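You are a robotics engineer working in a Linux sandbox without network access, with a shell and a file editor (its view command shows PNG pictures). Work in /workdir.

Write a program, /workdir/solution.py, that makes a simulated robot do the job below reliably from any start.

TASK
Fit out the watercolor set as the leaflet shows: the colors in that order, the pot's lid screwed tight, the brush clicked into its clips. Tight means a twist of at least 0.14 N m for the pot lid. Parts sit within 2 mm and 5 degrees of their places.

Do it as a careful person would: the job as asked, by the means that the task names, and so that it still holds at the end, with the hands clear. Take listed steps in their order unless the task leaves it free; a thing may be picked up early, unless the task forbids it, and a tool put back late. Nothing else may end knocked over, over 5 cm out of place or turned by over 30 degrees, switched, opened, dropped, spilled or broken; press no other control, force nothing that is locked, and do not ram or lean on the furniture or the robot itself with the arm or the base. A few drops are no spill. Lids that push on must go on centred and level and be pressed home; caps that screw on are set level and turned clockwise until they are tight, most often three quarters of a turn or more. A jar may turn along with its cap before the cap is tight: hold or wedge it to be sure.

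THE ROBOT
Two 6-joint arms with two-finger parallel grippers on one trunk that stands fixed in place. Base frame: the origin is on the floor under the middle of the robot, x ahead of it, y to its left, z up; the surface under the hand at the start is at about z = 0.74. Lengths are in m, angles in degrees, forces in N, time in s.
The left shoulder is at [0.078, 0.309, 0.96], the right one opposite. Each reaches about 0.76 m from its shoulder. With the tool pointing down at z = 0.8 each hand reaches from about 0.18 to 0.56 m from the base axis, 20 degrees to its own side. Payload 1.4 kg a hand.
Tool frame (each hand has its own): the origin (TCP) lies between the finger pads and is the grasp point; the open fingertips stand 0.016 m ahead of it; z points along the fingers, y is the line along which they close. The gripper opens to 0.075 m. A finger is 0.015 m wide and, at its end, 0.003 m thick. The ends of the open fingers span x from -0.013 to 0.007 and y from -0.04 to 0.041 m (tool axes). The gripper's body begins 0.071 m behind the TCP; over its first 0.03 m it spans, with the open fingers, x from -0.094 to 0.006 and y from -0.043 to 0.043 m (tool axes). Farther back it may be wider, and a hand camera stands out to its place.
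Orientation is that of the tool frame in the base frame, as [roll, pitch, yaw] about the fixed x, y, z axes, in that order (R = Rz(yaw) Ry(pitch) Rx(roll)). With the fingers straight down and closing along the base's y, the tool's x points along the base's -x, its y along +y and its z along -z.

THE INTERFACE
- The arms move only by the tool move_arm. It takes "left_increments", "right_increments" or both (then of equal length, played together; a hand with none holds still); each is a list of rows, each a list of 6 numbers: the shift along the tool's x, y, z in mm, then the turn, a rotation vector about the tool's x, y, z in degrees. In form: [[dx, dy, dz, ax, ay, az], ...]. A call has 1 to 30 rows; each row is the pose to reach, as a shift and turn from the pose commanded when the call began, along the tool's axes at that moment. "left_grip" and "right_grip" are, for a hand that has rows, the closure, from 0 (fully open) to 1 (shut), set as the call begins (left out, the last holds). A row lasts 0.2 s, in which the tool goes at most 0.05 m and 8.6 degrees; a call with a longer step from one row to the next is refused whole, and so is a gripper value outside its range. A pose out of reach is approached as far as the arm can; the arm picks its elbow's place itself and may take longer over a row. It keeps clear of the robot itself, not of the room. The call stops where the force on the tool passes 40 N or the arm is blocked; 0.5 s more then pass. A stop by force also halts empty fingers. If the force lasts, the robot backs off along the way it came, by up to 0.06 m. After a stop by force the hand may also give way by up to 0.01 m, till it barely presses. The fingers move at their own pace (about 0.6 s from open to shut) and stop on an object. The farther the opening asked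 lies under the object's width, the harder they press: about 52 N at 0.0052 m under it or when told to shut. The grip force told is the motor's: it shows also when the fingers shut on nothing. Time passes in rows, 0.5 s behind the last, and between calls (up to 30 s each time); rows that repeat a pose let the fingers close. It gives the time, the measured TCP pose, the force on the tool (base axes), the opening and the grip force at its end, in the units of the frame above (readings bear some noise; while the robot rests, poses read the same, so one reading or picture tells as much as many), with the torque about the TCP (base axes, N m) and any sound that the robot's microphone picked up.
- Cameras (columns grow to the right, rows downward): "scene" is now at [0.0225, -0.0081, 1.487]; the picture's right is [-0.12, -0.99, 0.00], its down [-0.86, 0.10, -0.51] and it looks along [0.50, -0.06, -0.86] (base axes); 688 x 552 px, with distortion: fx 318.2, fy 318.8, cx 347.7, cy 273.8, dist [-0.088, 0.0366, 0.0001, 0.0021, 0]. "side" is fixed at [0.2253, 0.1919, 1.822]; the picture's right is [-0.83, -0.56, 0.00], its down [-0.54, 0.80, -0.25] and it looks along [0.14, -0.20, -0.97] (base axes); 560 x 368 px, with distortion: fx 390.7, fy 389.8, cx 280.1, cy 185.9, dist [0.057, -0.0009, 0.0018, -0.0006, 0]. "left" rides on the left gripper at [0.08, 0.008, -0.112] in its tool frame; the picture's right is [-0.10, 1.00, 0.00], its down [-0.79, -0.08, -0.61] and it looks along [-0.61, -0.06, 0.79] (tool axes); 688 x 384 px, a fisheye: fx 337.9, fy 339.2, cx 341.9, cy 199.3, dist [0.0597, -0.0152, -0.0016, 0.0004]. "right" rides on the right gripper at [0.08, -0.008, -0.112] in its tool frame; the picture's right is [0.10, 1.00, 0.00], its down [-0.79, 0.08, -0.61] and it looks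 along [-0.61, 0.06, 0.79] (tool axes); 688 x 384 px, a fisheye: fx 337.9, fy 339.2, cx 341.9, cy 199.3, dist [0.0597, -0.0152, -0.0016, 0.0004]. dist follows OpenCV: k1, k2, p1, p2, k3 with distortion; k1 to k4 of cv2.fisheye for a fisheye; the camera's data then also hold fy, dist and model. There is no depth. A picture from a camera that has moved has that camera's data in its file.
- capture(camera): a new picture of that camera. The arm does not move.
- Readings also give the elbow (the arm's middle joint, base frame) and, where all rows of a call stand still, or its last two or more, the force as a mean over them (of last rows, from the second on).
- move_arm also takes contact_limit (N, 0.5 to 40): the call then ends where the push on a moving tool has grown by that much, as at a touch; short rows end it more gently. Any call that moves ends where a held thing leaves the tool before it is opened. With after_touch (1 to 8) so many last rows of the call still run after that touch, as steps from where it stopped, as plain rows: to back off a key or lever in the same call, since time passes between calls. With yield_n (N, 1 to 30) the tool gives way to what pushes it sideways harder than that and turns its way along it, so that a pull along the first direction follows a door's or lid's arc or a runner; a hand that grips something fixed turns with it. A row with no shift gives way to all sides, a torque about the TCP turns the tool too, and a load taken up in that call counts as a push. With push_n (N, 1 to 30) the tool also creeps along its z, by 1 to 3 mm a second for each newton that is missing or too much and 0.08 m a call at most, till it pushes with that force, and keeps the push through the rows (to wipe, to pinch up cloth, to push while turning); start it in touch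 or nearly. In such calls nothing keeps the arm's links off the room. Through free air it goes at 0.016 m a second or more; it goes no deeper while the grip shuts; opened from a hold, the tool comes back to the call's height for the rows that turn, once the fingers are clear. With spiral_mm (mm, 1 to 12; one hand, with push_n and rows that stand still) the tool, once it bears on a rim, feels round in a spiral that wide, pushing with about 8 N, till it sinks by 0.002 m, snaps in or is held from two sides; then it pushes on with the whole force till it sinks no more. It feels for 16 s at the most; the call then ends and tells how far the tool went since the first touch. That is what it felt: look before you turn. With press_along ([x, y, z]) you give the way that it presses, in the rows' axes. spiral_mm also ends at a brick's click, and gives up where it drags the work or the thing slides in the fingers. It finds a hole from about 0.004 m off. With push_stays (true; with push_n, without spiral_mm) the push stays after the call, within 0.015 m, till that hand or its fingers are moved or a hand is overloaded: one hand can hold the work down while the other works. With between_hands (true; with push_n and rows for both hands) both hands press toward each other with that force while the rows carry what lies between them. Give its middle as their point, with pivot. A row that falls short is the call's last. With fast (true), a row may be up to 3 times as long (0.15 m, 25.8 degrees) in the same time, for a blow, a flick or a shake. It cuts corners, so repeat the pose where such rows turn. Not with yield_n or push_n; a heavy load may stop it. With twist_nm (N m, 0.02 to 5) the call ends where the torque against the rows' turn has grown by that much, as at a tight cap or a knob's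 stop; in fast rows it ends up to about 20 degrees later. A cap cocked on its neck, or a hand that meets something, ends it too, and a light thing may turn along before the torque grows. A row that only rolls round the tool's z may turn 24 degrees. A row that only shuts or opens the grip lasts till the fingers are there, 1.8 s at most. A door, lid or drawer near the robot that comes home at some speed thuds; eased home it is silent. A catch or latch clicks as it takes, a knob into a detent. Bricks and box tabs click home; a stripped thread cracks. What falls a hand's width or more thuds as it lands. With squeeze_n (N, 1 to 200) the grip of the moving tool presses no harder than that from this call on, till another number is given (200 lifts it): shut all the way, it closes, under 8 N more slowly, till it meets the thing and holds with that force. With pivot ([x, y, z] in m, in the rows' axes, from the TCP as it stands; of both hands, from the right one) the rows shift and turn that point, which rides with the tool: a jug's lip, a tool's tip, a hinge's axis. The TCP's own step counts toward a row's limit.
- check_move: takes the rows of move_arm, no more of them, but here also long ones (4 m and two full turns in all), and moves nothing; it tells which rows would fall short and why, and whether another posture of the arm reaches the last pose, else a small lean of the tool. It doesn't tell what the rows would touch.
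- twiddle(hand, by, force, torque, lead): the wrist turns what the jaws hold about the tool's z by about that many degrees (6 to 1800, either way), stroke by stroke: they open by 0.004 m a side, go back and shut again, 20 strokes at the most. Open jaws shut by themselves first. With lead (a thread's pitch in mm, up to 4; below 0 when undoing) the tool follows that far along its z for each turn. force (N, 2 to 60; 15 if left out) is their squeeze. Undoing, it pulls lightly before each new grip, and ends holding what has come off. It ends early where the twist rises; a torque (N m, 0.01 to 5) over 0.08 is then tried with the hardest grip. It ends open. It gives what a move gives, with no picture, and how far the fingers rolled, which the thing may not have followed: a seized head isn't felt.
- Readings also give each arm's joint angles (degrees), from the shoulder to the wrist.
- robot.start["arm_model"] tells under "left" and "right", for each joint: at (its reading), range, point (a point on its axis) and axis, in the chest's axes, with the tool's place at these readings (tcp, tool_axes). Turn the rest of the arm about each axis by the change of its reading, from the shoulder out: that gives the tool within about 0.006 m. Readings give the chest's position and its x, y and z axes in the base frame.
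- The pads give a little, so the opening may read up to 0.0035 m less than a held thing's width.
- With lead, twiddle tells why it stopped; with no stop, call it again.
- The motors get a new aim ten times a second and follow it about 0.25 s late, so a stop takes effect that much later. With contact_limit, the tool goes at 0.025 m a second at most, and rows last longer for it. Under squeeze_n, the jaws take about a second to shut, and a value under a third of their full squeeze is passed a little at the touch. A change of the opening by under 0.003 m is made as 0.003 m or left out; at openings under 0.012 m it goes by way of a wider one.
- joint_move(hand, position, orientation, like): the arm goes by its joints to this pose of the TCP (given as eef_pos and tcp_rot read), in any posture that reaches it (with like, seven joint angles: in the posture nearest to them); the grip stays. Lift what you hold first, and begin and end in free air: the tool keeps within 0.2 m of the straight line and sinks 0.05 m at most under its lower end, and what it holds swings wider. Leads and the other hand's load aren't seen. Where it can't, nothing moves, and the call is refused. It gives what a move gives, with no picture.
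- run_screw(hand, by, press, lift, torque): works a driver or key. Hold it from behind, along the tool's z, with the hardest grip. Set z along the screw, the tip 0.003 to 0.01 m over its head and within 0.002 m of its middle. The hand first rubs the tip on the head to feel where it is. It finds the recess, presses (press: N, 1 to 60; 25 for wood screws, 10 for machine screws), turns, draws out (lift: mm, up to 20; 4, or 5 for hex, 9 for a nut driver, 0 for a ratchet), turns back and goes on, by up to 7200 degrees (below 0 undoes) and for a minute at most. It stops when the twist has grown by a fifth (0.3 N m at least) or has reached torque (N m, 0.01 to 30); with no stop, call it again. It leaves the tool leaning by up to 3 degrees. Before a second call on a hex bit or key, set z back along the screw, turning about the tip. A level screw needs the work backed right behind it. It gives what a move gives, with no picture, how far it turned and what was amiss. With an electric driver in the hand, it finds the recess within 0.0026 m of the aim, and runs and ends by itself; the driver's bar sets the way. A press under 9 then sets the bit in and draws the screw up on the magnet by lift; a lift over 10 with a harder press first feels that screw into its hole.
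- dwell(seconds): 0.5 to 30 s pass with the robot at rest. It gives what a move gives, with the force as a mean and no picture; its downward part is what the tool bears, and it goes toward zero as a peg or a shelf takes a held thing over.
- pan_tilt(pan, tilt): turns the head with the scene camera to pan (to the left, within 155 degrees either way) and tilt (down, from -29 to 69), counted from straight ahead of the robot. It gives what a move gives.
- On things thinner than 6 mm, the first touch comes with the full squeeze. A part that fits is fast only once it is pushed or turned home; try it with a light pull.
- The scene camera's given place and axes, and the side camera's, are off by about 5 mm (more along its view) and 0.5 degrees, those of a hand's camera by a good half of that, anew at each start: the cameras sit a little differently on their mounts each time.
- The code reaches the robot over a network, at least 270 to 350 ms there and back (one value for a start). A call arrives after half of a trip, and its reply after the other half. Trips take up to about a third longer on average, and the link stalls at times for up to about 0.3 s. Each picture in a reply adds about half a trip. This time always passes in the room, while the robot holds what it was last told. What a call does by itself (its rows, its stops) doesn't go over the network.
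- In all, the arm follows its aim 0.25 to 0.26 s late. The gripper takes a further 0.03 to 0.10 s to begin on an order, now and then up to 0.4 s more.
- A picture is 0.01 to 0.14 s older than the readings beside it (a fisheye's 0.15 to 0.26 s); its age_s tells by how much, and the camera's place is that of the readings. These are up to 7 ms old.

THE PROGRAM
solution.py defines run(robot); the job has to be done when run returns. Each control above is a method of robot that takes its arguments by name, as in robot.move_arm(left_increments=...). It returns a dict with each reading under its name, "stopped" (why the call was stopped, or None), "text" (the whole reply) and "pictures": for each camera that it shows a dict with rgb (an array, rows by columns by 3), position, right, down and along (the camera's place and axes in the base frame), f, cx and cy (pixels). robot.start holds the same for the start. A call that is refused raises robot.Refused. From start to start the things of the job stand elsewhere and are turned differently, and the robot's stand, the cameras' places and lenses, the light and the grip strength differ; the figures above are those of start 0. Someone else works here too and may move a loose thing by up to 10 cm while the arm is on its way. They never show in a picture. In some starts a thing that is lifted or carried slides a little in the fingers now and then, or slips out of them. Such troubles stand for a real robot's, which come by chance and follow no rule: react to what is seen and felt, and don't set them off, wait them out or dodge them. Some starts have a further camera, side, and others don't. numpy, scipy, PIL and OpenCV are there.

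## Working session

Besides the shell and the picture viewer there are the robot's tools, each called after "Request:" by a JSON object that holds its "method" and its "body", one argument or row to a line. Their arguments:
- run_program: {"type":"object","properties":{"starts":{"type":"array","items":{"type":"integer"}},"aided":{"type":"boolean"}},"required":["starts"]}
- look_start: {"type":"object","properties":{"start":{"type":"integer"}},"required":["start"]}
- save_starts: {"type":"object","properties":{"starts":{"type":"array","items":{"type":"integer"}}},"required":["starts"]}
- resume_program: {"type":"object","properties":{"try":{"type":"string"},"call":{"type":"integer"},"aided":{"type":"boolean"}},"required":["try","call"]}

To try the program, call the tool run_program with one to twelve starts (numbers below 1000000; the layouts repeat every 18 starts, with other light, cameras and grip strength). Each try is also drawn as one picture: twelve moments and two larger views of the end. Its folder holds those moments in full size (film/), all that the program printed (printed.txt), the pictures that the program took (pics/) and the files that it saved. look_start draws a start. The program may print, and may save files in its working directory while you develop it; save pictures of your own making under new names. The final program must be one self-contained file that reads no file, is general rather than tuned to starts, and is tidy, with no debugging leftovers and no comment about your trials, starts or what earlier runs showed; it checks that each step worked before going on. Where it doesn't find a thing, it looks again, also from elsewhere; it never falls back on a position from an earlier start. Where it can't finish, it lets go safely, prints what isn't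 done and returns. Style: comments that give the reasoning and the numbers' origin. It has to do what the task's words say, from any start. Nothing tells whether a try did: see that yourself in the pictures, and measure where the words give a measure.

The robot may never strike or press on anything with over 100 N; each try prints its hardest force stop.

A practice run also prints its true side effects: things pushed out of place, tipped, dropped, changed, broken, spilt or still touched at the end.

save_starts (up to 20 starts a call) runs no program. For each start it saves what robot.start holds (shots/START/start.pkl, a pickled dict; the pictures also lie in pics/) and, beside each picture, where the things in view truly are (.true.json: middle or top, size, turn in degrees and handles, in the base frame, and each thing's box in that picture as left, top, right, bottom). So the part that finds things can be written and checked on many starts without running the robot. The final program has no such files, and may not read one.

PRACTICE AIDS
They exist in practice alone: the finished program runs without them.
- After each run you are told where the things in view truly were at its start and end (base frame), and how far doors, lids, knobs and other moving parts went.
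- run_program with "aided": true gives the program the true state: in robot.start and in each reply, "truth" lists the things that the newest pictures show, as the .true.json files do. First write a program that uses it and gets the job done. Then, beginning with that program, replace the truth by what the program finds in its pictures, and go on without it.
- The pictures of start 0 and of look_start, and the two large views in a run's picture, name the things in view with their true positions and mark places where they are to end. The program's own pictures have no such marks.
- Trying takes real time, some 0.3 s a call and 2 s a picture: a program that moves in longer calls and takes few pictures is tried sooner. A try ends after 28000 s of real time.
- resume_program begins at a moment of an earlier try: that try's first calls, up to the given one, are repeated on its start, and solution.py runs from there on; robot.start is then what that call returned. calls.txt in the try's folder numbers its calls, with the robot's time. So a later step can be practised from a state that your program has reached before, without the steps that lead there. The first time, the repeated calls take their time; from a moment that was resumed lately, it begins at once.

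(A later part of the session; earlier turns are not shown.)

```bash
cd /workdir; cat > tmp/tab.py <<'E'
import json,glob,pickle
for s in range(6,18):
    th={}
    for f in glob.glob(f'shots/{s}/pics/*.true.json'):
        for t in json.load(open(f))['things']:
            th[(t['name'],tuple(t['centre']))]=t
    st=pickle.load(open(f'shots/{s}/start.pkl','rb'))
    print('==',s,len(st['pictures']),st['pictures']['scene']['f'])
    for k in sorted(th):
        t=th[k]
        print(' ',t['name'][-5:],*t['centre'],t.get('yaw'),t.get('tilt'), {a:b for a,b in t.items() if a not in('name','centre','yaw','tilt','foot_top_z','box','size')} or '',end=' |')
    print()
E
python3 tmp/tab.py
```

```text
== 6 4 338.4
  board 0.429 -0.296 0.751 -88.0 0  |   dish 0.466 -0.31 0.757 -83.0 0  |  block 0.516 -0.053 0.755 -6.0 0  |   rack 0.493 0.198 0.754 -91.0 0  |   rack 0.561 0.318 0.753 15.0 11  |  t lid 0.64 -0.256 0.746 -126.0 0  |  brush 0.353 -0.288 0.761 -88.0 7  |  r pot 0.271 -0.151 0.763 152.0 0  |   cake 0.314 -0.023 0.747 165.0 0  |   cake 0.418 0.15 0.755 24.0 0  |   cake 0.419 0.225 0.755 -88.0 0  |   cake 0.465 0.317 0.751 -93.0 34  |   cake 0.482 0.067 0.749 -97.0 90  |   cake 0.574 0.122 0.755 141.0 0  |   cake 0.594 0.194 0.753 -150.0 27  |   cake 0.621 0.069 0.747 -91.0 0  |
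== 7 4 350.6
  board 0.488 -0.363 0.751 -97.0 0  |   dish 0.461 -0.314 0.757 -96.0 0  |  block 0.536 -0.106 0.755 -96.0 0  |   rack 0.548 0.157 0.754 -91.0 0  |   rack 0.678 0.101 0.751 -169.0 5  |  t lid 0.567 -0.389 0.754 23.0 0  |  brush 0.415 -0.343 0.761 -97.0 7  |  r pot 0.389 -0.202 0.763 -97.0 0  |   cake 0.329 0.221 0.747 -115.0 0  |   cake 0.343 -0.087 0.747 177.0 0  |   cake 0.35 0.077 0.749 167.0 90  |   cake 0.475 0.184 0.755 -88.0 0  |   cake 0.476 0.254 0.755 0.0 0  |   cake 0.494 0.131 0.755 48.0 0  |   cake 0.536 0.052 0.755 164.0 0  |   cake 0.621 0.251 0.755 -82.0 0  |
== 8 4 278.0
   dish 0.351 -0.242 0.757 -143.0 0  |  block 0.432 -0.013 0.755 -97.0 0  |  board 0.4 0.253 0.744 -90.0 0  |   rack 0.44 0.253 0.754 -90.0 0  |   rack 0.566 -0.163 0.746 -1.0 0  |  t lid 0.532 -0.393 0.746 -3.0 0  |  brush 0.3 -0.273 0.761 -87.0 7  |  r pot 0.579 -0.265 0.763 -91.0 0  |   cake 0.229 0.232 0.747 68.0 0  |   cake 0.235 -0.108 0.747 -132.0 0  |   cake 0.292 -0.014 0.747 -108.0 0  |   cake 0.307 0.237 0.755 -176.0 0  |   cake 0.366 0.279 0.755 -87.0 0  |   cake 0.392 0.227 0.755 -175.0 0  |   cake 0.393 0.359 0.755 6.0 0  |   cake 0.623 0.168 0.747 50.0 0  |
== 9 4 324.2
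   dish 0.49 -0.298 0.757 -101.0 0  |  block 0.555 -0.007 0.755 -175.0 0  |  board 0.5 0.253 0.744 -90.0 0  |   rack 0.339 0.215 0.751 81.0 13  |   rack 0.544 0.268 0.754 -90.0 0  |  t lid 0.344 -0.134 0.746 -159.0 0  |  brush 0.451 -0.23 0.761 -103.0 7  |  r pot 0.599 -0.43 0.758 -178.0 92  |   cake 0.328 0.0 0.747 -32.0 0  |   cake 0.378 0.03 0.747 -16.0 0  |   cake 0.458 0.301 0.755 -114.0 0  |   cake 0.466 0.227 0.755 -93.0 0  |   cake 0.474 0.356 0.755 35.0 0  |   cake 0.583 0.354 0.755 40.0 0  |   cake 0.681 0.197 0.747 167.0 0  |   cake 0.683 0.122 0.747 105.0 0  |
== 10 4 294.7
   dish 0.494 -0.303 0.757 152.0 0  |  block 0.554 -0.008 0.755 -97.0 0  |  board 0.5 0.253 0.744 -90.0 0  |   rack 0.547 0.291 0.754 -91.0 0  |   rack 0.63 0.34 0.754 -59.0 0  |  t lid 0.327 -0.249 0.746 -162.0 0  |  brush 0.439 -0.251 0.761 -89.0 7  |  r pot 0.312 -0.112 0.763 -131.0 0  |   cake 0.336 0.356 0.747 -2.0 0  |   cake 0.368 -0.035 0.747 150.0 0  |   cake 0.374 0.079 0.747 80.0 0  |   cake 0.416 0.136 0.752 179.0 26  |   cake 0.466 0.279 0.755 -87.0 0  |   cake 0.496 0.351 0.755 47.0 0  |   cake 0.498 0.219 0.755 8.0 0  |   cake 0.564 0.199 0.755 -86.0 0  |
== 11 4 276.4
   dish 0.331 -0.214 0.757 -85.0 0  |  block 0.37 -0.006 0.755 -78.0 0  |  board 0.35 0.253 0.744 -90.0 0  |   rack 0.345 0.159 0.754 175.0 0  |   rack 0.38 0.286 0.754 77.0 0  |  t lid 0.435 -0.35 0.754 -27.0 0  |  brush 0.282 -0.266 0.761 -82.0 7  |  r pot 0.526 0.122 0.763 97.0 0  |   cake 0.204 -0.059 0.747 108.0 0  |   cake 0.22 0.072 0.747 -50.0 0  |   cake 0.242 0.303 0.755 53.0 0  |   cake 0.254 0.408 0.747 -27.0 0  |   cake 0.316 0.227 0.755 -93.0 0  |   cake 0.316 0.279 0.755 -87.0 0  |   cake 0.319 0.368 0.753 -172.0 27  |   cake 0.534 0.2 0.747 -104.0 0  |
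== 12 4 379.9
   dish 0.528 -0.33 0.757 12.0 0  |  block 0.508 -0.08 0.755 9.0 0  |  board 0.49 0.153 0.744 -89.0 0  |   rack 0.53 0.154 0.754 -89.0 0  |   rack 0.615 0.133 0.754 -178.0 0  |  t lid 0.592 -0.251 0.754 69.0 0  |  brush 0.425 -0.335 0.761 -90.0 7  |  r pot 0.412 -0.22 0.763 107.0 0  |   cake 0.361 -0.025 0.747 -17.0 0  |   cake 0.363 0.196 0.755 84.0 0  |   cake 0.44 0.28 0.749 -95.0 90  |   cake 0.456 0.127 0.755 -92.0 0  |   cake 0.456 0.179 0.755 -86.0 0  |   cake 0.567 0.272 0.752 -179.0 24  |   cake 0.7 -0.032 0.747 -169.0 0  |   cake 0.703 0.076 0.747 -70.0 0  |
== 13 4 281.6
  board 0.55 -0.245 0.751 -90.0 0  |   dish 0.518 -0.239 0.757 93.0 0  |  block 0.574 0.015 0.755 -90.0 0  |   rack 0.578 0.258 0.754 94.0 0  |   rack 0.728 0.03 0.746 86.0 0  |  t lid 0.425 -0.082 0.746 -165.0 0  |  brush 0.475 -0.235 0.761 -90.0 7  |  r pot 0.71 -0.263 0.763 -35.0 0  |   cake 0.374 0.32 0.747 -143.0 0  |   cake 0.418 0.381 0.747 147.0 0  |   cake 0.432 0.307 0.755 114.0 0  |   cake 0.453 0.158 0.755 -109.0 0  |   cake 0.516 0.227 0.755 -93.0 0  |   cake 0.516 0.279 0.755 -87.0 0  |   cake 0.555 0.379 0.751 -176.0 17  |   cake 0.605 0.361 0.755 122.0 0  |
== 14 4 290.5
  board 0.387 -0.312 0.751 -77.0 0  |   dish 0.363 -0.284 0.757 167.0 0  |  block 0.448 -0.058 0.755 -85.0 0  |   rack 0.443 0.194 0.754 -88.0 0  |   rack 0.594 -0.005 0.746 89.0 0  |  t lid 0.572 -0.237 0.746 -71.0 0  |  brush 0.311 -0.319 0.761 -77.0 7  |  r pot 0.668 -0.288 0.763 -67.0 0  |   cake 0.228 0.189 0.747 -38.0 0  |   cake 0.237 -0.157 0.747 -69.0 0  |   cake 0.28 0.219 0.755 22.0 0  |   cake 0.368 0.218 0.755 -85.0 0  |   cake 0.39 0.29 0.755 149.0 0  |   cake 0.393 0.171 0.755 79.0 0  |   cake 0.511 0.19 0.755 1.0 0  |   cake 0.514 0.31 0.754 4.0 32  |
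== 15 4 383.6
   dish 0.465 -0.341 0.757 85.0 0  |  block 0.47 -0.106 0.755 -91.0 0  |  board 0.45 0.15 0.744 -89.0 0  |   rack 0.473 0.185 0.754 -90.0 0  |   rack 0.642 -0.026 0.746 30.0 0  |  t lid 0.537 -0.43 0.754 174.0 0  |  brush 0.366 -0.363 0.761 -81.0 7  |  r pot 0.557 -0.267 0.767 -39.0 16  |   cake 0.292 -0.106 0.747 109.0 0  |   cake 0.302 0.235 0.752 101.0 20  |   cake 0.328 0.024 0.747 81.0 0  |   cake 0.406 0.098 0.755 11.0 0  |   cake 0.407 0.27 0.752 -17.0 23  |   cake 0.415 0.175 0.755 -86.0 0  |   cake 0.5 0.104 0.755 82.0 0  |   cake 0.669 0.13 0.747 72.0 0  |
== 16 4 336.2
  board 0.458 -0.408 0.751 -91.0 0  |   dish 0.478 -0.443 0.757 55.0 0  |  block 0.5 -0.163 0.755 -88.0 0  |   rack 0.489 0.099 0.754 -88.0 0  |   rack 0.644 0.022 0.746 85.0 0  |  t lid 0.283 -0.393 0.746 -40.0 0  |  brush 0.382 -0.398 0.761 -91.0 7  |  r pot 0.618 -0.339 0.758 97.0 92  |   cake 0.292 -0.18 0.747 173.0 0  |   cake 0.331 -0.053 0.747 79.0 0  |   cake 0.347 0.001 0.755 50.0 0  |   cake 0.416 0.07 0.755 -91.0 0  |   cake 0.436 0.123 0.755 157.0 0  |   cake 0.446 0.262 0.747 -168.0 0  |   cake 0.474 0.205 0.755 125.0 0  |   cake 0.558 0.205 0.755 112.0 0  |
== 17 4 296.0
   dish 0.409 -0.318 0.757 41.0 0  |  block 0.409 -0.101 0.755 15.0 0  |  board 0.4 0.153 0.744 -90.0 0  |   rack 0.44 0.153 0.754 -90.0 0  |   rack 0.558 0.163 0.752 -4.0 6  |  t lid 0.554 -0.443 0.746 150.0 0  |  brush 0.303 -0.36 0.761 -80.0 7  |  r pot 0.607 -0.221 0.763 94.0 0  |   cake 0.228 -0.05 0.747 20.0 0  |   cake 0.247 0.126 0.747 177.0 0  |   cake 0.309 0.305 0.747 -129.0 0  |   cake 0.366 0.127 0.755 -93.0 0  |   cake 0.366 0.179 0.755 -87.0 0  |   cake 0.416 0.278 0.747 74.0 0  |   cake 0.525 0.093 0.755 -50.0 0  |   cake 0.53 0.252 0.755 -177.0 0  |
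```

View /workdir/runs/002_start6/pics/000_right.png

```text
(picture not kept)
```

```bash
cd /workdir; cat > solution.py <<'E'
import time, os, sys, pickle
import numpy as np
from scipy.spatial.transform import Rotation as Rot
def run(robot):
    print(os.getcwd(), os.listdir('.'), os.path.exists('/workdir/tmp'))
    s=robot.start
    print(list(s)); print(s.get('truth'))
    t=time.time()
    r=robot.move_arm(right_increments=[[0,-40*i,0,0,0,0] for i in range(1,5)])
    print('move',time.time()-t, list(r), list(r['pictures'])); print(r['text'])
    t=time.time()
    r=robot.capture(camera='right')
    print('cap',time.time()-t, list(r), list(r['pictures'])); print(r['text'])
    t=time.time()
    r=robot.check_move(right_increments=[[-300,0,200,0,0,0]])
    print('chk',time.time()-t, r)
    t=time.time()
    r=robot.joint_move(hand='right',position=[0.55,-0.1,0.95],orientation=[180,40,180])
    print('jm',time.time()-t, list(r)); print(r['text'])
    r=robot.capture(camera='right')
    r=robot.capture(camera='scene')
    t=time.time()
    r=robot.dwell(seconds=0.5)
    print('dw',time.time()-t, list(r)); print(r['text'])
E
```

```text
(no output)
```

Request:
{"method": "run_program", "body": {
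  "starts": [0],
  "aided": true
}}

```text
start 0: the program ran to its end; ended at 6 s after 7 calls; force stops 0; side effects: none; picture: runs/003_start0/film.png
truly, at the start (base frame, m): paint set block middle [0.464, -0.128, 0.755], turned 179.0 degrees; pan rack middle [0.49, 0.153, 0.754], turned -90.0 degrees; pan rack middle [0.617, 0.121, 0.751], turned 50.0 degrees; watercolor cake middle [0.437, 0.098, 0.755], turned 174.0 degrees; watercolor cake middle [0.39, 0.318, 0.747], turned -38.0 degrees; watercolor cake middle [0.432, 0.203, 0.755], turned -106.0 degrees; watercolor cake middle [0.293, -0.087, 0.747], turned -145.0 degrees; watercolor cake middle [0.347, 0.232, 0.755], turned 100.0 degrees; watercolor cake middle [0.644, -0.149, 0.747], turned 96.0 degrees; watercolor cake middle [0.431, 0.27, 0.752], turned 12.0 degrees; watercolor cake middle [0.514, 0.317, 0.747], turned 103.0 degrees; water pot middle [0.644, -0.215, 0.763], turned 35.0 degrees; mixing dish middle [0.449, -0.296, 0.757], turned 27.0 degrees; pot lid middle [0.681, -0.304, 0.746], turned 173.0 degrees; travel brush middle [0.375, -0.335, 0.761], turned -90.0 degrees; brush and pot board middle [0.45, -0.345, 0.751], turned -90.0 degrees
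truly, at the end (base frame, m): paint set block middle [0.464, -0.128, 0.755], turned 179.0 degrees; pan rack middle [0.49, 0.153, 0.754], turned -90.0 degrees; pan rack middle [0.617, 0.121, 0.751], turned 50.0 degrees; watercolor cake middle [0.437, 0.098, 0.755], turned 174.0 degrees; watercolor cake middle [0.39, 0.318, 0.747], turned -38.0 degrees; watercolor cake middle [0.432, 0.203, 0.755], turned -106.0 degrees; watercolor cake middle [0.293, -0.087, 0.747], turned -145.0 degrees; watercolor cake middle [0.347, 0.232, 0.755], turned 100.0 degrees; watercolor cake middle [0.644, -0.149, 0.747], turned 96.0 degrees; watercolor cake middle [0.431, 0.27, 0.752], turned 12.0 degrees; watercolor cake middle [0.514, 0.317, 0.747], turned 103.0 degrees; water pot middle [0.644, -0.215, 0.763], turned 35.0 degrees; mixing dish middle [0.449, -0.296, 0.757], turned 27.0 degrees; pot lid middle [0.681, -0.304, 0.746], turned 173.0 degrees; travel brush middle [0.375, -0.335, 0.761], turned -90.0 degrees; leaflet middle [0.796, -0.044, 0.873], turned -89.0 degrees
45, -0.345, 0.751], 'size': [0.2, 0.22, 0.022], 'yaw': -90.0, 'tilt': 0, 'foot_top_z': [0.74, 0.761]}], 'pictures': {}}
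jm 1.0794341564178467 ['stopped', 'text', 'clock', 'left_eef_pos', 'left_tcp_rot', 'left_force', 'left_ft_torque', 'left_opening', 'left_gripper_force', 'left_joint angles', 'left_elbow', 'right_eef_pos', 'right_tcp_rot', 'right_force', 'right_ft_torque', 'right_opening', 'right_gripper_force', 'right_joint angles', 'right_elbow', 'chest position', 'chest axes', 'head pan, tilt', 'truth', 'pictures']
clock: 3.8
left_eef_pos: [0.2763, 0.4407, 0.9581]
left_tcp_rot: [179.0, -0.6, -179.6]
left_force: [0.3, -0.1, -1.4]
left_ft_torque: [-0.02, 0.01, -0.01]
left_opening: 0.0751
left_gripper_force: 0.2
left_joint angles: [-27.7, 5.5, 0.0, 103.9, 70.7, 91.1, -27.4]
left_elbow: [0.0999, 0.321, 1.223]
right_eef_pos: [0.5474, -0.0958, 0.9547]
right_tcp_rot: [179.3, 40.3, -179.4]
right_force: [-7.4, -3.6, -2.4]
right_ft_torque: [0.05, -0.05, 0.08]
right_opening: 0.0751
right_gripper_force: 0.1
right_joint angles: [25.9, 32.7, 0.0, 74.2, 35.4, 105.4, 19.8]
right_elbow: [0.206, -0.2287, 1.1818]
chest position: [0.0001, 0.0, 0.9601]
chest axes: [[1.0, 0.0001, 0.0], [-0.0001, 1.0, 0.0], [0.0, 0.0, 1.0]]
head pan, tilt: [-6.7, 59.6]
dw 0.9474759101867676 ['stopped', 'text', 'clock', 'left_eef_pos', 'left_tcp_rot', 'left_force', 'left_mean force', 'left_ft_torque', 'left_opening', 'left_gripper_force', 'left_joint angles', 'left_elbow', 'right_eef_pos', 'right_tcp_rot', 'right_force', 'right_mean force', 'right_ft_torque', 'right_opening', 'right_gripper_force', 'right_joint angles', 'right_elbow', 'chest position', 'chest axes', 'head pan, tilt', 'truth', 'pictures']
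clock: 6.1
left_eef_pos: [0.2764, 0.4405, 0.9581]
left_tcp_rot: [179.0, -0.6, -179.7]
left_force: [-0.2, -0.1, -0.4]
left_mean force: [0.23, -0.04, -0.41]
left_ft_torque: [-0.01, 0.01, -0.01]
left_opening: 0.0751
left_gripper_force: 0.1
left_joint angles: [-27.7, 5.5, 0.0, 103.9, 70.7, 91.1, -27.4]
left_elbow: [0.0999, 0.321, 1.223]
right_eef_pos: [0.548, -0.0971, 0.9547]
right_tcp_rot: [179.3, 40.4, -179.5]
right_force: [-2.9, -1.5, -1.1]
right_mean force: [-4.17, -1.82, -1.03]
right_ft_torque: [0.01, -0.01, 0.07]
right_opening: 0.0751
right_gripper_force: 0.1
right_joint angles: [25.8, 32.7, 0.0, 74.2, 35.4, 105.4, 19.7]
right_elbow: [0.206, -0.2287, 1.1818]
chest position: [0.0001, -0.0001, 0.9601]
chest axes: [[1.0, 0.0, 0.0], [0.0, 1.0, 0.0], [0.0, 0.0, 1.0]]
head pan, tilt: [-6.7, 59.6]
```

```bash
cd /workdir; ls -R runs/003_start0; cat runs/003_start0/calls.txt; cut -c1-420 runs/003_start0/printed.txt | grep -v '^left_\|^chest' | head -70
```

```text
runs/003_start0:
calls.txt
film
film.png
pics
printed.txt
solution.py

runs/003_start0/film:
00_0s.png
01_0s.png
02_0s.png
03_5s.png
04_5s.png
05_5s.png
06_5s.png
07_5s.png
08_5s.png
09_6s.png
10_6s.png
11_6s.png

runs/003_start0/pics:
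000_left.json
000_left.png
000_right.json
000_right.png
000_scene.json
000_scene.png
000_side.json
000_side.png
002_right.json
002_right.png
005_right.json
005_right.png
006_scene.json
006_scene.png
1 1.5 s move_arm
2 1.8 s capture
3 2.3 s check_move
4 3.8 s joint_move
5 4.2 s capture
6 4.6 s capture
7 6.1 s dwell
/workdir/runs/003_start0 ['.link', 'solution.py', 'printed.txt', 'pics'] True
['stopped', 'text', 'clock', 'left_eef_pos', 'left_tcp_rot', 'left_force', 'left_ft_torque', 'left_opening', 'left_gripper_force', 'left_joint angles', 'left_elbow', 'right_eef_pos', 'right_tcp_rot', 'right_force', 'right_ft_torque', 'right_opening', 'right_gripper_force', 'right_joint angles', 'right_elbow', 'chest position', 'chest axes', 'head pan, tilt', 'truth', 'pictures', 'arm_model']
[{'name': 'paint set block', 'centre': [0.464, -0.128, 0.755], 'size': [0.21, 0.16, 0.03], 'yaw': 179.0, 'tilt': 0, 'foot_top_z': [0.74, 0.769]}, {'name': 'pan rack', 'centre': [0.49, 0.153, 0.754], 'size': [0.106, 0.038, 0.013], 'yaw': -90.0, 'tilt': 0, 'foot_top_z': [0.748, 0.761]}, {'name': 'pan rack', 'centre': [0.617, 0.121, 0.751], 'size': [0.106, 0.038, 0.013], 'yaw': 50.0, 'tilt': 6, 'foot_top_z': [0.74, 0.76
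move 1.0459933280944824 ['stopped', 'text', 'clock', 'left_eef_pos', 'left_tcp_rot', 'left_force', 'left_ft_torque', 'left_opening', 'left_gripper_force', 'left_joint angles', 'left_elbow', 'right_eef_pos', 'right_tcp_rot', 'right_force', 'right_ft_torque', 'right_opening', 'right_gripper_force', 'right_joint angles', 'right_elbow', "right joints allow a turn about the tool's z of", 'chest position', 'chest axes', 'h
clock: 1.5
right_eef_pos: [0.3293, -0.3724, 0.9589]
right_tcp_rot: [179.6, 0.1, 179.8]
right_force: [-3.7, 1.2, -1.0]
right_ft_torque: [-0.03, -0.01, -0.05]
right_opening: 0.0751
right_gripper_force: 0.0
right_joint angles: [-13.2, 10.9, 0.0, 97.4, 71.6, 89.6, -13.1]
right_elbow: [0.1279, -0.3159, 1.2188]
right joints allow a turn about the tool's z of: [140.0, -110.0]
head pan, tilt: [-6.7, 59.6]
cap 1.4882562160491943 ['stopped', 'text', 'taken', 'truth', 'pictures'] ['right']
taken
chk 0.3947281837463379 {'stopped': None, 'text': "right hand would fall short: row 1 (row 1: the arm can't take that pose from this posture; short by 0.112 m and 0.0 degrees; no clear posture reaches the last pose from here; it does with the tool turned by [0.0, -30.0, 0.0] degrees about the base axes)", 'right hand would fall short': "row 1 (row 1: the arm can't take that pose from this posture; short by 0.112 m and
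jm 1.0794341564178467 ['stopped', 'text', 'clock', 'left_eef_pos', 'left_tcp_rot', 'left_force', 'left_ft_torque', 'left_opening', 'left_gripper_force', 'left_joint angles', 'left_elbow', 'right_eef_pos', 'right_tcp_rot', 'right_force', 'right_ft_torque', 'right_opening', 'right_gripper_force', 'right_joint angles', 'right_elbow', 'chest position', 'chest axes', 'head pan, tilt', 'truth', 'pictures']
clock: 3.8
right_eef_pos: [0.5474, -0.0958, 0.9547]
right_tcp_rot: [179.3, 40.3, -179.4]
right_force: [-7.4, -3.6, -2.4]
right_ft_torque: [0.05, -0.05, 0.08]
right_opening: 0.0751
right_gripper_force: 0.1
right_joint angles: [25.9, 32.7, 0.0, 74.2, 35.4, 105.4, 19.8]
right_elbow: [0.206, -0.2287, 1.1818]
head pan, tilt: [-6.7, 59.6]
dw 0.9474759101867676 ['stopped', 'text', 'clock', 'left_eef_pos', 'left_tcp_rot', 'left_force', 'left_mean force', 'left_ft_torque', 'left_opening', 'left_gripper_force', 'left_joint angles', 'left_elbow', 'right_eef_pos', 'right_tcp_rot', 'right_force', 'right_mean force', 'right_ft_torque', 'right_opening', 'right_gripper_force', 'right_joint angles', 'right_elbow', 'chest position', 'chest axes', 'head pan, tilt'
clock: 6.1
right_eef_pos: [0.548, -0.0971, 0.9547]
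right_tcp_rot: [179.3, 40.4, -179.5]
right_force: [-2.9, -1.5, -1.1]
right_mean force: [-4.17, -1.82, -1.03]
right_ft_torque: [0.01, -0.01, 0.07]
right_opening: 0.0751
right_gripper_force: 0.1
right_joint angles: [25.8, 32.7, 0.0, 74.2, 35.4, 105.4, 19.7]
right_elbow: [0.206, -0.2287, 1.1818]
head pan, tilt: [-6.7, 59.6]
```

View /workdir/runs/003_start0/pics/005_right.png

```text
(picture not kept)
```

View /workdir/runs/003_start0/film.png

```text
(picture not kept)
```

```bash
mkdir -p /workdir/dev; cd /workdir/dev; cat > kin0.py <<'E'
import numpy as np, pickle, time, os
from scipy.spatial.transform import Rotation as Rot
def rz(a): return Rot.from_euler('z',a,degrees=True).as_matrix()
def ry(a): return Rot.from_euler('y',a,degrees=True).as_matrix()
def rx(a): return Rot.from_euler('x',a,degrees=True).as_matrix()
def pose(R,p):
    T=np.eye(4); T[:3,:3]=R; T[:3,3]=p; return T
DOWN=np.diag([-1.,1,-1])
class Kin:
    def __init__(s,m,chest):
        k=[0,1,3,4,5,6]
        s.at=np.radians(np.array(m['at'])[k]); s.rng=np.radians(np.array(m['range'])[k])
        s.pt=np.array(m['point'])[k]+chest; s.ax=np.array(m['axis'])[k]; s.ax/=np.linalg.norm(s.ax,axis=1)[:,None]
        u,_,v=np.linalg.svd(np.array(m['tool_axes']).T)
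        s.T0=pose(u@v,np.array(m['tcp'])+chest)
    def fk(s,q,jac=False):
        T=np.eye(4); A=[];P=[]
        for i in range(6):
            A.append(T[:3,:3]@s.ax[i]); P.append(T[:3,:3]@s.pt[i]+T[:3,3])
            R=Rot.from_rotvec(s.ax[i]*(q[i]-s.at[i])).as_matrix()
            T=T@pose(R,s.pt[i]-R@s.pt[i])
        T=T@s.T0
        if not jac: return T
        A=np.array(A);P=np.array(P)
        return T,np.vstack([np.cross(A,T[:3,3]-P).T,A.T]),A,P
    def ik(s,Tg,q0):
        q=q0.copy()
        for it in range(60):
            T,J,_,_=s.fk(q,True)
            e=np.r_[Tg[:3,3]-T[:3,3],Rot.from_matrix(Tg[:3,:3]@T[:3,:3].T).as_rotvec()]
            if np.abs(e).max()<1e-6: break
            d=np.linalg.solve(J.T@J+1e-6*np.eye(6),J.T@e)
            d*=min(1,0.4/np.abs(d).max())
            q=np.clip(q+d,s.rng[:,0]+0.02,s.rng[:,1]-0.02)
        return q,np.abs(e).max()<1e-4
def rpy(R): return Rot.from_matrix(R).as_euler('xyz',degrees=True).tolist()
def Tread(r,h): return pose(Rot.from_euler('xyz',r[h+'_tcp_rot'],degrees=True).as_matrix(),r[h+'_eef_pos'])
def qread(r,h): return np.radians(np.array(r[h+'_joint angles'])[[0,1,3,4,5,6]])
class Log:
    def __init__(s,robot):
        s.r=robot; s.start=robot.start; s.Refused=robot.Refused; s.f=open('log.pkl','wb'); s.n=0
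        pickle.dump(('start',{},robot.start),s.f); s.f.flush()
    def __getattr__(s,name):
        def f(**kw):
            s.n+=1
            r=getattr(s.r,name)(**kw)
            rr=dict(r); rr['pictures']={k:{a:b for a,b in v.items() if a!='rgb'} for k,v in r['pictures'].items()}; rr['n']=s.n
            pickle.dump((name,kw,rr),s.f); s.f.flush()
            return r
        return f
def readlog(d):
    out=[]
    with open(d+'/log.pkl','rb') as f:
        while True:
            try: out.append(pickle.load(f))
            except EOFError: return out
E
cat > /workdir/solution.py <<'E'
import sys; sys.path.insert(0,'/workdir/dev')
from kin0 import *
def run(robot):
    robot=Log(robot); s=robot.start
    K={h:Kin(s['arm_model'][h],np.array(s['chest position'])) for h in('left','right')}
    def go(h,p,yaw,tilt=0,az=0,shot=True):
        R=rz(az)@ry(-tilt)@rz(-az)@rz(yaw)@DOWN
        q,ok=K[h].ik(pose(R,p),K[h].at)
        if not ok: print('no',h,p,yaw,tilt); return
        try: r=robot.joint_move(hand=h,position=list(map(float,p)),orientation=rpy(R))
        except robot.Refused as e: print('refused',e); return
        robot.dwell(seconds=0.5)
        if shot: robot.capture(camera=h); print(robot.n,h,p,yaw,tilt,r['stopped'])
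    robot.capture(camera='scene')
    h='right'
    # block
    for p,yaw,tilt in [([.43,-.02,.90],0,0),([.43,-.02,.85],0,-15),([.47,-.02,.82],0,0),([.40,-.02,.81],0,0),([.43,-.02,.82],60,0),([.43,-.02,.82],120,0),([.43,-.02,.82],-60,0),([.42,-.06,.80],30,0),([.38,-.0,.81],90,0),([.40,-.02,.90],30,-25)]:
        go(h,p,yaw,tilt,30)
    go(h,[.5,-.15,.9],0,shot=False)
    for p,yaw,tilt in [([.566,-.163,.785],0,10),([.566,-.163,.785],90,10),([.579,-.265,.82],0,10),([.579,-.265,.81],0,30),([.532,-.393,.79],0,0),([.351,-.242,.80],0,0),([.30,-.273,.80],0,0),([.30,-.273,.80],90,0)]:
        go(h,p,yaw,tilt,10)
    go(h,[.5,-.1,.9],0,shot=False)
    go(h,[.68,-.08,.86],0,35,0)
    go(h,[.69,-.10,.86],0,25,0)
    go(h,[.3,-.4,.95],0,shot=False)
    h='left'
    for p,yaw,tilt in [([.44,.253,.88],0,0),([.44,.253,.79],0,0),([.44,.253,.79],-90,0),([.366,.279,.79],0,0),([.366,.279,.79],-90,0),([.366,.279,.79],0,-20),([.43,-.0,.85],-30,0),([.43,-.0,.82],-90,0)]:
        go(h,p,yaw,tilt,0)
E
```

```text
(no output)
```

Request:
{"method": "run_program", "body": {
  "starts": [8],
  "aided": true
}}

```text
start 8: the program ran to its end; ended at 70 s after 66 calls; force stops 0; side effects: none; picture: runs/004_start8/film.png
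truly, at the start (base frame, m): paint set block middle [0.432, -0.013, 0.755], turned -97.0 degrees; pan rack middle [0.44, 0.253, 0.754], turned -90.0 degrees; pan rack middle [0.566, -0.163, 0.746], turned -1.0 degrees; watercolor cake middle [0.392, 0.227, 0.755], turned -175.0 degrees; watercolor cake middle [0.623, 0.168, 0.747], turned 50.0 degrees; watercolor cake middle [0.366, 0.279, 0.755], turned -87.0 degrees; watercolor cake middle [0.229, 0.232, 0.747], turned 68.0 degrees; watercolor cake middle [0.235, -0.108, 0.747], turned -132.0 degrees; watercolor cake middle [0.292, -0.014, 0.747], turned -108.0 degrees; watercolor cake middle [0.393, 0.359, 0.755], turned 6.0 degrees; watercolor cake middle [0.307, 0.237, 0.755], turned -176.0 degrees; water pot middle [0.579, -0.265, 0.763], turned -91.0 degrees; mixing dish middle [0.351, -0.242, 0.757], turned -143.0 degrees; pot lid middle [0.532, -0.393, 0.746], turned -3.0 degrees; travel brush middle [0.3, -0.273, 0.761], turned -87.0 degrees; pan board middle [0.4, 0.253, 0.744], turned -90.0 degrees
truly, at the end (base frame, m): paint set block middle [0.432, -0.013, 0.755], turned -97.0 degrees; pan rack middle [0.44, 0.253, 0.754], turned -90.0 degrees; pan rack middle [0.562, -0.175, 0.746], turned 10.0 degrees; watercolor cake middle [0.392, 0.227, 0.755], turned -175.0 degrees; watercolor cake middle [0.623, 0.168, 0.747], turned 50.0 degrees; watercolor cake middle [0.366, 0.279, 0.755], turned -87.0 degrees; watercolor cake middle [0.229, 0.232, 0.747], turned 68.0 degrees; watercolor cake middle [0.235, -0.108, 0.747], turned -132.0 degrees; watercolor cake middle [0.292, -0.014, 0.747], turned -108.0 degrees; watercolor cake middle [0.393, 0.359, 0.755], turned 6.0 degrees; watercolor cake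 middle [0.307, 0.237, 0.755], turned -176.0 degrees; water pot middle [0.58, -0.267, 0.763], turned -91.0 degrees; mixing dish middle [0.351, -0.242, 0.757], turned -143.0 degrees; pot lid middle [0.532, -0.393, 0.746], turned -3.0 degrees; travel brush middle [0.3, -0.273, 0.761], turned -87.0 degrees; brush and pot board middle [0.375, -0.279, 0.751], turned -87.0 degrees
no right [0.43, -0.02, 0.9] 0 0
no right [0.43, -0.02, 0.85] 0 -15
no right [0.47, -0.02, 0.82] 0 0
4 right [0.4, -0.02, 0.81] 0 0 None
7 right [0.43, -0.02, 0.82] 60 0 None
10 right [0.43, -0.02, 0.82] 120 0 None
13 right [0.43, -0.02, 0.82] -60 0 None
16 right [0.42, -0.06, 0.8] 30 0 None
19 right [0.38, -0.0, 0.81] 90 0 None
no right [0.4, -0.02, 0.9] 30 -25
no right [0.5, -0.15, 0.9] 0 0
22 right [0.566, -0.163, 0.785] 0 10 None
25 right [0.566, -0.163, 0.785] 90 10 None
28 right [0.579, -0.265, 0.82] 0 10 None
31 right [0.579, -0.265, 0.81] 0 30 None
34 right [0.532, -0.393, 0.79] 0 0 None
37 right [0.351, -0.242, 0.8] 0 0 None
40 right [0.3, -0.273, 0.8] 0 0 None
43 right [0.3, -0.273, 0.8] 90 0 None
no right [0.5, -0.1, 0.9] 0 0
no right [0.68, -0.08, 0.86] 0 35
no right [0.69, -0.1, 0.86] 0 25
48 left [0.44, 0.253, 0.88] 0 0 None
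51 left [0.44, 0.253, 0.79] 0 0 None
54 left [0.44, 0.253, 0.79] -90 0 None
57 left [0.366, 0.279, 0.79] 0 0 None
60 left [0.366, 0.279, 0.79] -90 0 None
63 left [0.366, 0.279, 0.79] 0 -20 None
no left [0.43, -0.0, 0.85] -30 0
66 left [0.43, -0.0, 0.82] -90 0 None
```

```bash
cd /workdir; cat > dev/mont.py <<'E'
import sys,cv2,glob,numpy as np
# mont.py run out cols scale n1 n2 ...
d,out,cols,sc=sys.argv[1],sys.argv[2],int(sys.argv[3]),float(sys.argv[4])
ims=[]
for n in sys.argv[5:]:
    crop=None
    if ':' in n: n,c=n.split(':'); crop=list(map(int,c.split(',')))
    f=glob.glob(f'{d}/pics/{int(n):03d}_*.png')[0]
    im=cv2.imread(f)
    if crop: im=im[crop[1]:crop[3],crop[0]:crop[2]]
    im=cv2.resize(im,None,fx=sc,fy=sc,interpolation=cv2.INTER_CUBIC if sc>1 else cv2.INTER_AREA)
    cv2.putText(im,n,(4,20),0,0.7,(0,0,255),2); ims.append(im)
H=max(i.shape[0] for i in ims);W=max(i.shape[1] for i in ims)
ims=[cv2.copyMakeBorder(i,0,H-i.shape[0],0,W-i.shape[1],0) for i in ims]
while len(ims)%cols: ims.append(ims[0]*0)
cv2.imwrite(out,np.vstack([np.hstack(ims[i:i+cols]) for i in range(0,len(ims),cols)]))
E
python3 dev/mont.py runs/004_start8 tmp/a.png 2 1 4 7 10 13 16 19;python3 dev/mont.py runs/004_start8 tmp/b.png 2 1 22 25 28 31 34 37 40 43;python3 dev/mont.py runs/004_start8 tmp/c.png 2 1 48 51 54 57 60 63
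```

```text
Traceback (most recent call last):
  File "/workdir/dev/mont.py", line 8, in <module>
    f=glob.glob(f'{d}/pics/{int(n):03d}_*.png')[0]
      ~~~~~~~~~~~~~~~~~~~~~~~~~~~~~~~~~~~~~~~~~^^^
IndexError: list index out of range
Traceback (most recent call last):
  File "/workdir/dev/mont.py", line 8, in <module>
    f=glob.glob(f'{d}/pics/{int(n):03d}_*.png')[0]
      ~~~~~~~~~~~~~~~~~~~~~~~~~~~~~~~~~~~~~~~~~^^^
IndexError: list index out of range
Traceback (most recent call last):
  File "/workdir/dev/mont.py", line 8, in <module>
    f=glob.glob(f'{d}/pics/{int(n):03d}_*.png')[0]
      ~~~~~~~~~~~~~~~~~~~~~~~~~~~~~~~~~~~~~~~~~^^^
IndexError: list index out of range
```

View /workdir/tmp/a.png

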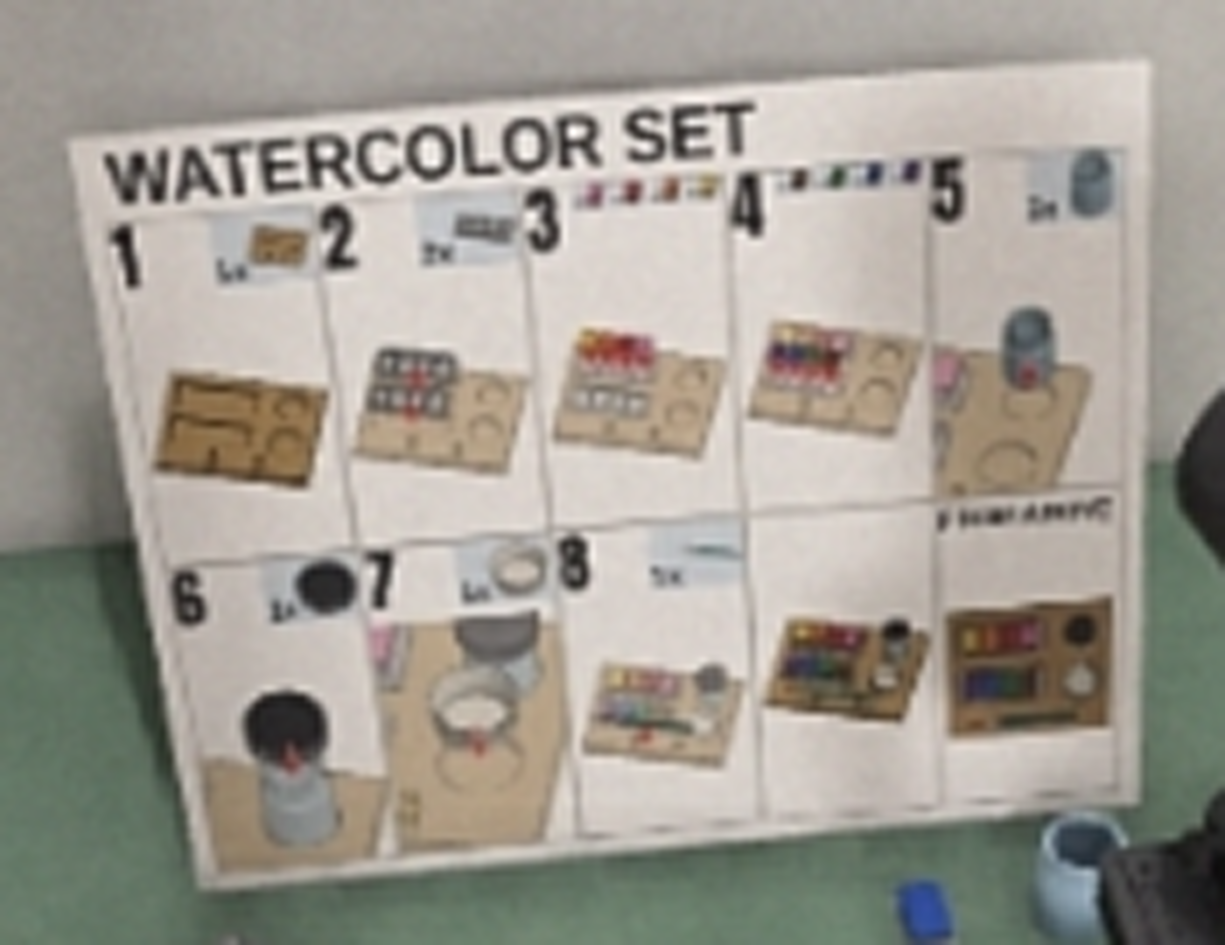

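View /workdir/tmp/b.png

```text
The path /workdir/tmp/b.png does not exist. Please provide a valid path.
```

View /workdir/tmp/c.png

```text
The path /workdir/tmp/c.png does not exist. Please provide a valid path.
```

```bash
cd /workdir; ls runs/004_start8 runs/004_start8/pics | grep -v json | tr '\n' ' '; head -12 runs/004_start8/calls.txt
```

```text
runs/004_start8: calls.txt film film.png log.pkl pics printed.txt solution.py  runs/004_start8/pics: 000_left.png 000_right.png 000_scene.png 000_side.png 001_scene.png 004_right.png 008_right.png 011_right.png 015_right.png 018_right.png 022_right.png 025_right.png 029_right.png 032_right.png 036_right.png 039_right.png 043_right.png 046_right.png 050_right.png 056_left.png 059_left.png 063_left.png 066_left.png 070_left.png 073_left.png 077_left.png 1 0.2 s capture
2 2.0 s joint_move
3 3.3 s dwell
4 3.6 s capture
5 5.0 s joint_move
6 6.3 s dwell
7 6.6 s capture
8 8.1 s joint_move
9 9.3 s dwell
10 9.6 s capture
11 11.8 s joint_move
12 13.1 s dwell
```

```bash
cd /workdir; cat >> dev/kin0.py <<'E'
def shots(d):
    """list of (call number, camera name, cam dict with file, last reading)"""
    import glob
    fs=sorted([f for f in glob.glob(d+'/pics/*.png') if not os.path.basename(f).startswith('000_')],key=lambda f:int(os.path.basename(f).split('_')[0]))
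    L=readlog(d); out=[]; last=L[0][2]; i=0
    for name,kw,r in L[1:]:
        if name=='capture':
            c=dict(r['pictures'][kw['camera']]); c['file']=fs[i]; i+=1
            assert kw['camera'] in c['file']
            out.append((r['n'],kw['camera'],c,last,r.get('truth')))
        elif 'clock' in r: last=r
    return out
E
sed -i "s|^    f=glob.glob.*|    f=[s[2]['file'] for s in S if s[0]==int(n)][0]|; s|^ims=\[\]|from kin0 import shots\nS=shots(d); ims=[]|" dev/mont.py
python3 dev/mont.py runs/004_start8 tmp/a.png 2 1 4 7 10 13 16 19;python3 dev/mont.py runs/004_start8 tmp/b.png 2 1 22 25 28 31 34 37 40 43;python3 dev/mont.py runs/004_start8 tmp/c.png 2 1 48 51 54 57 60 63
```

```text
(no output)
```

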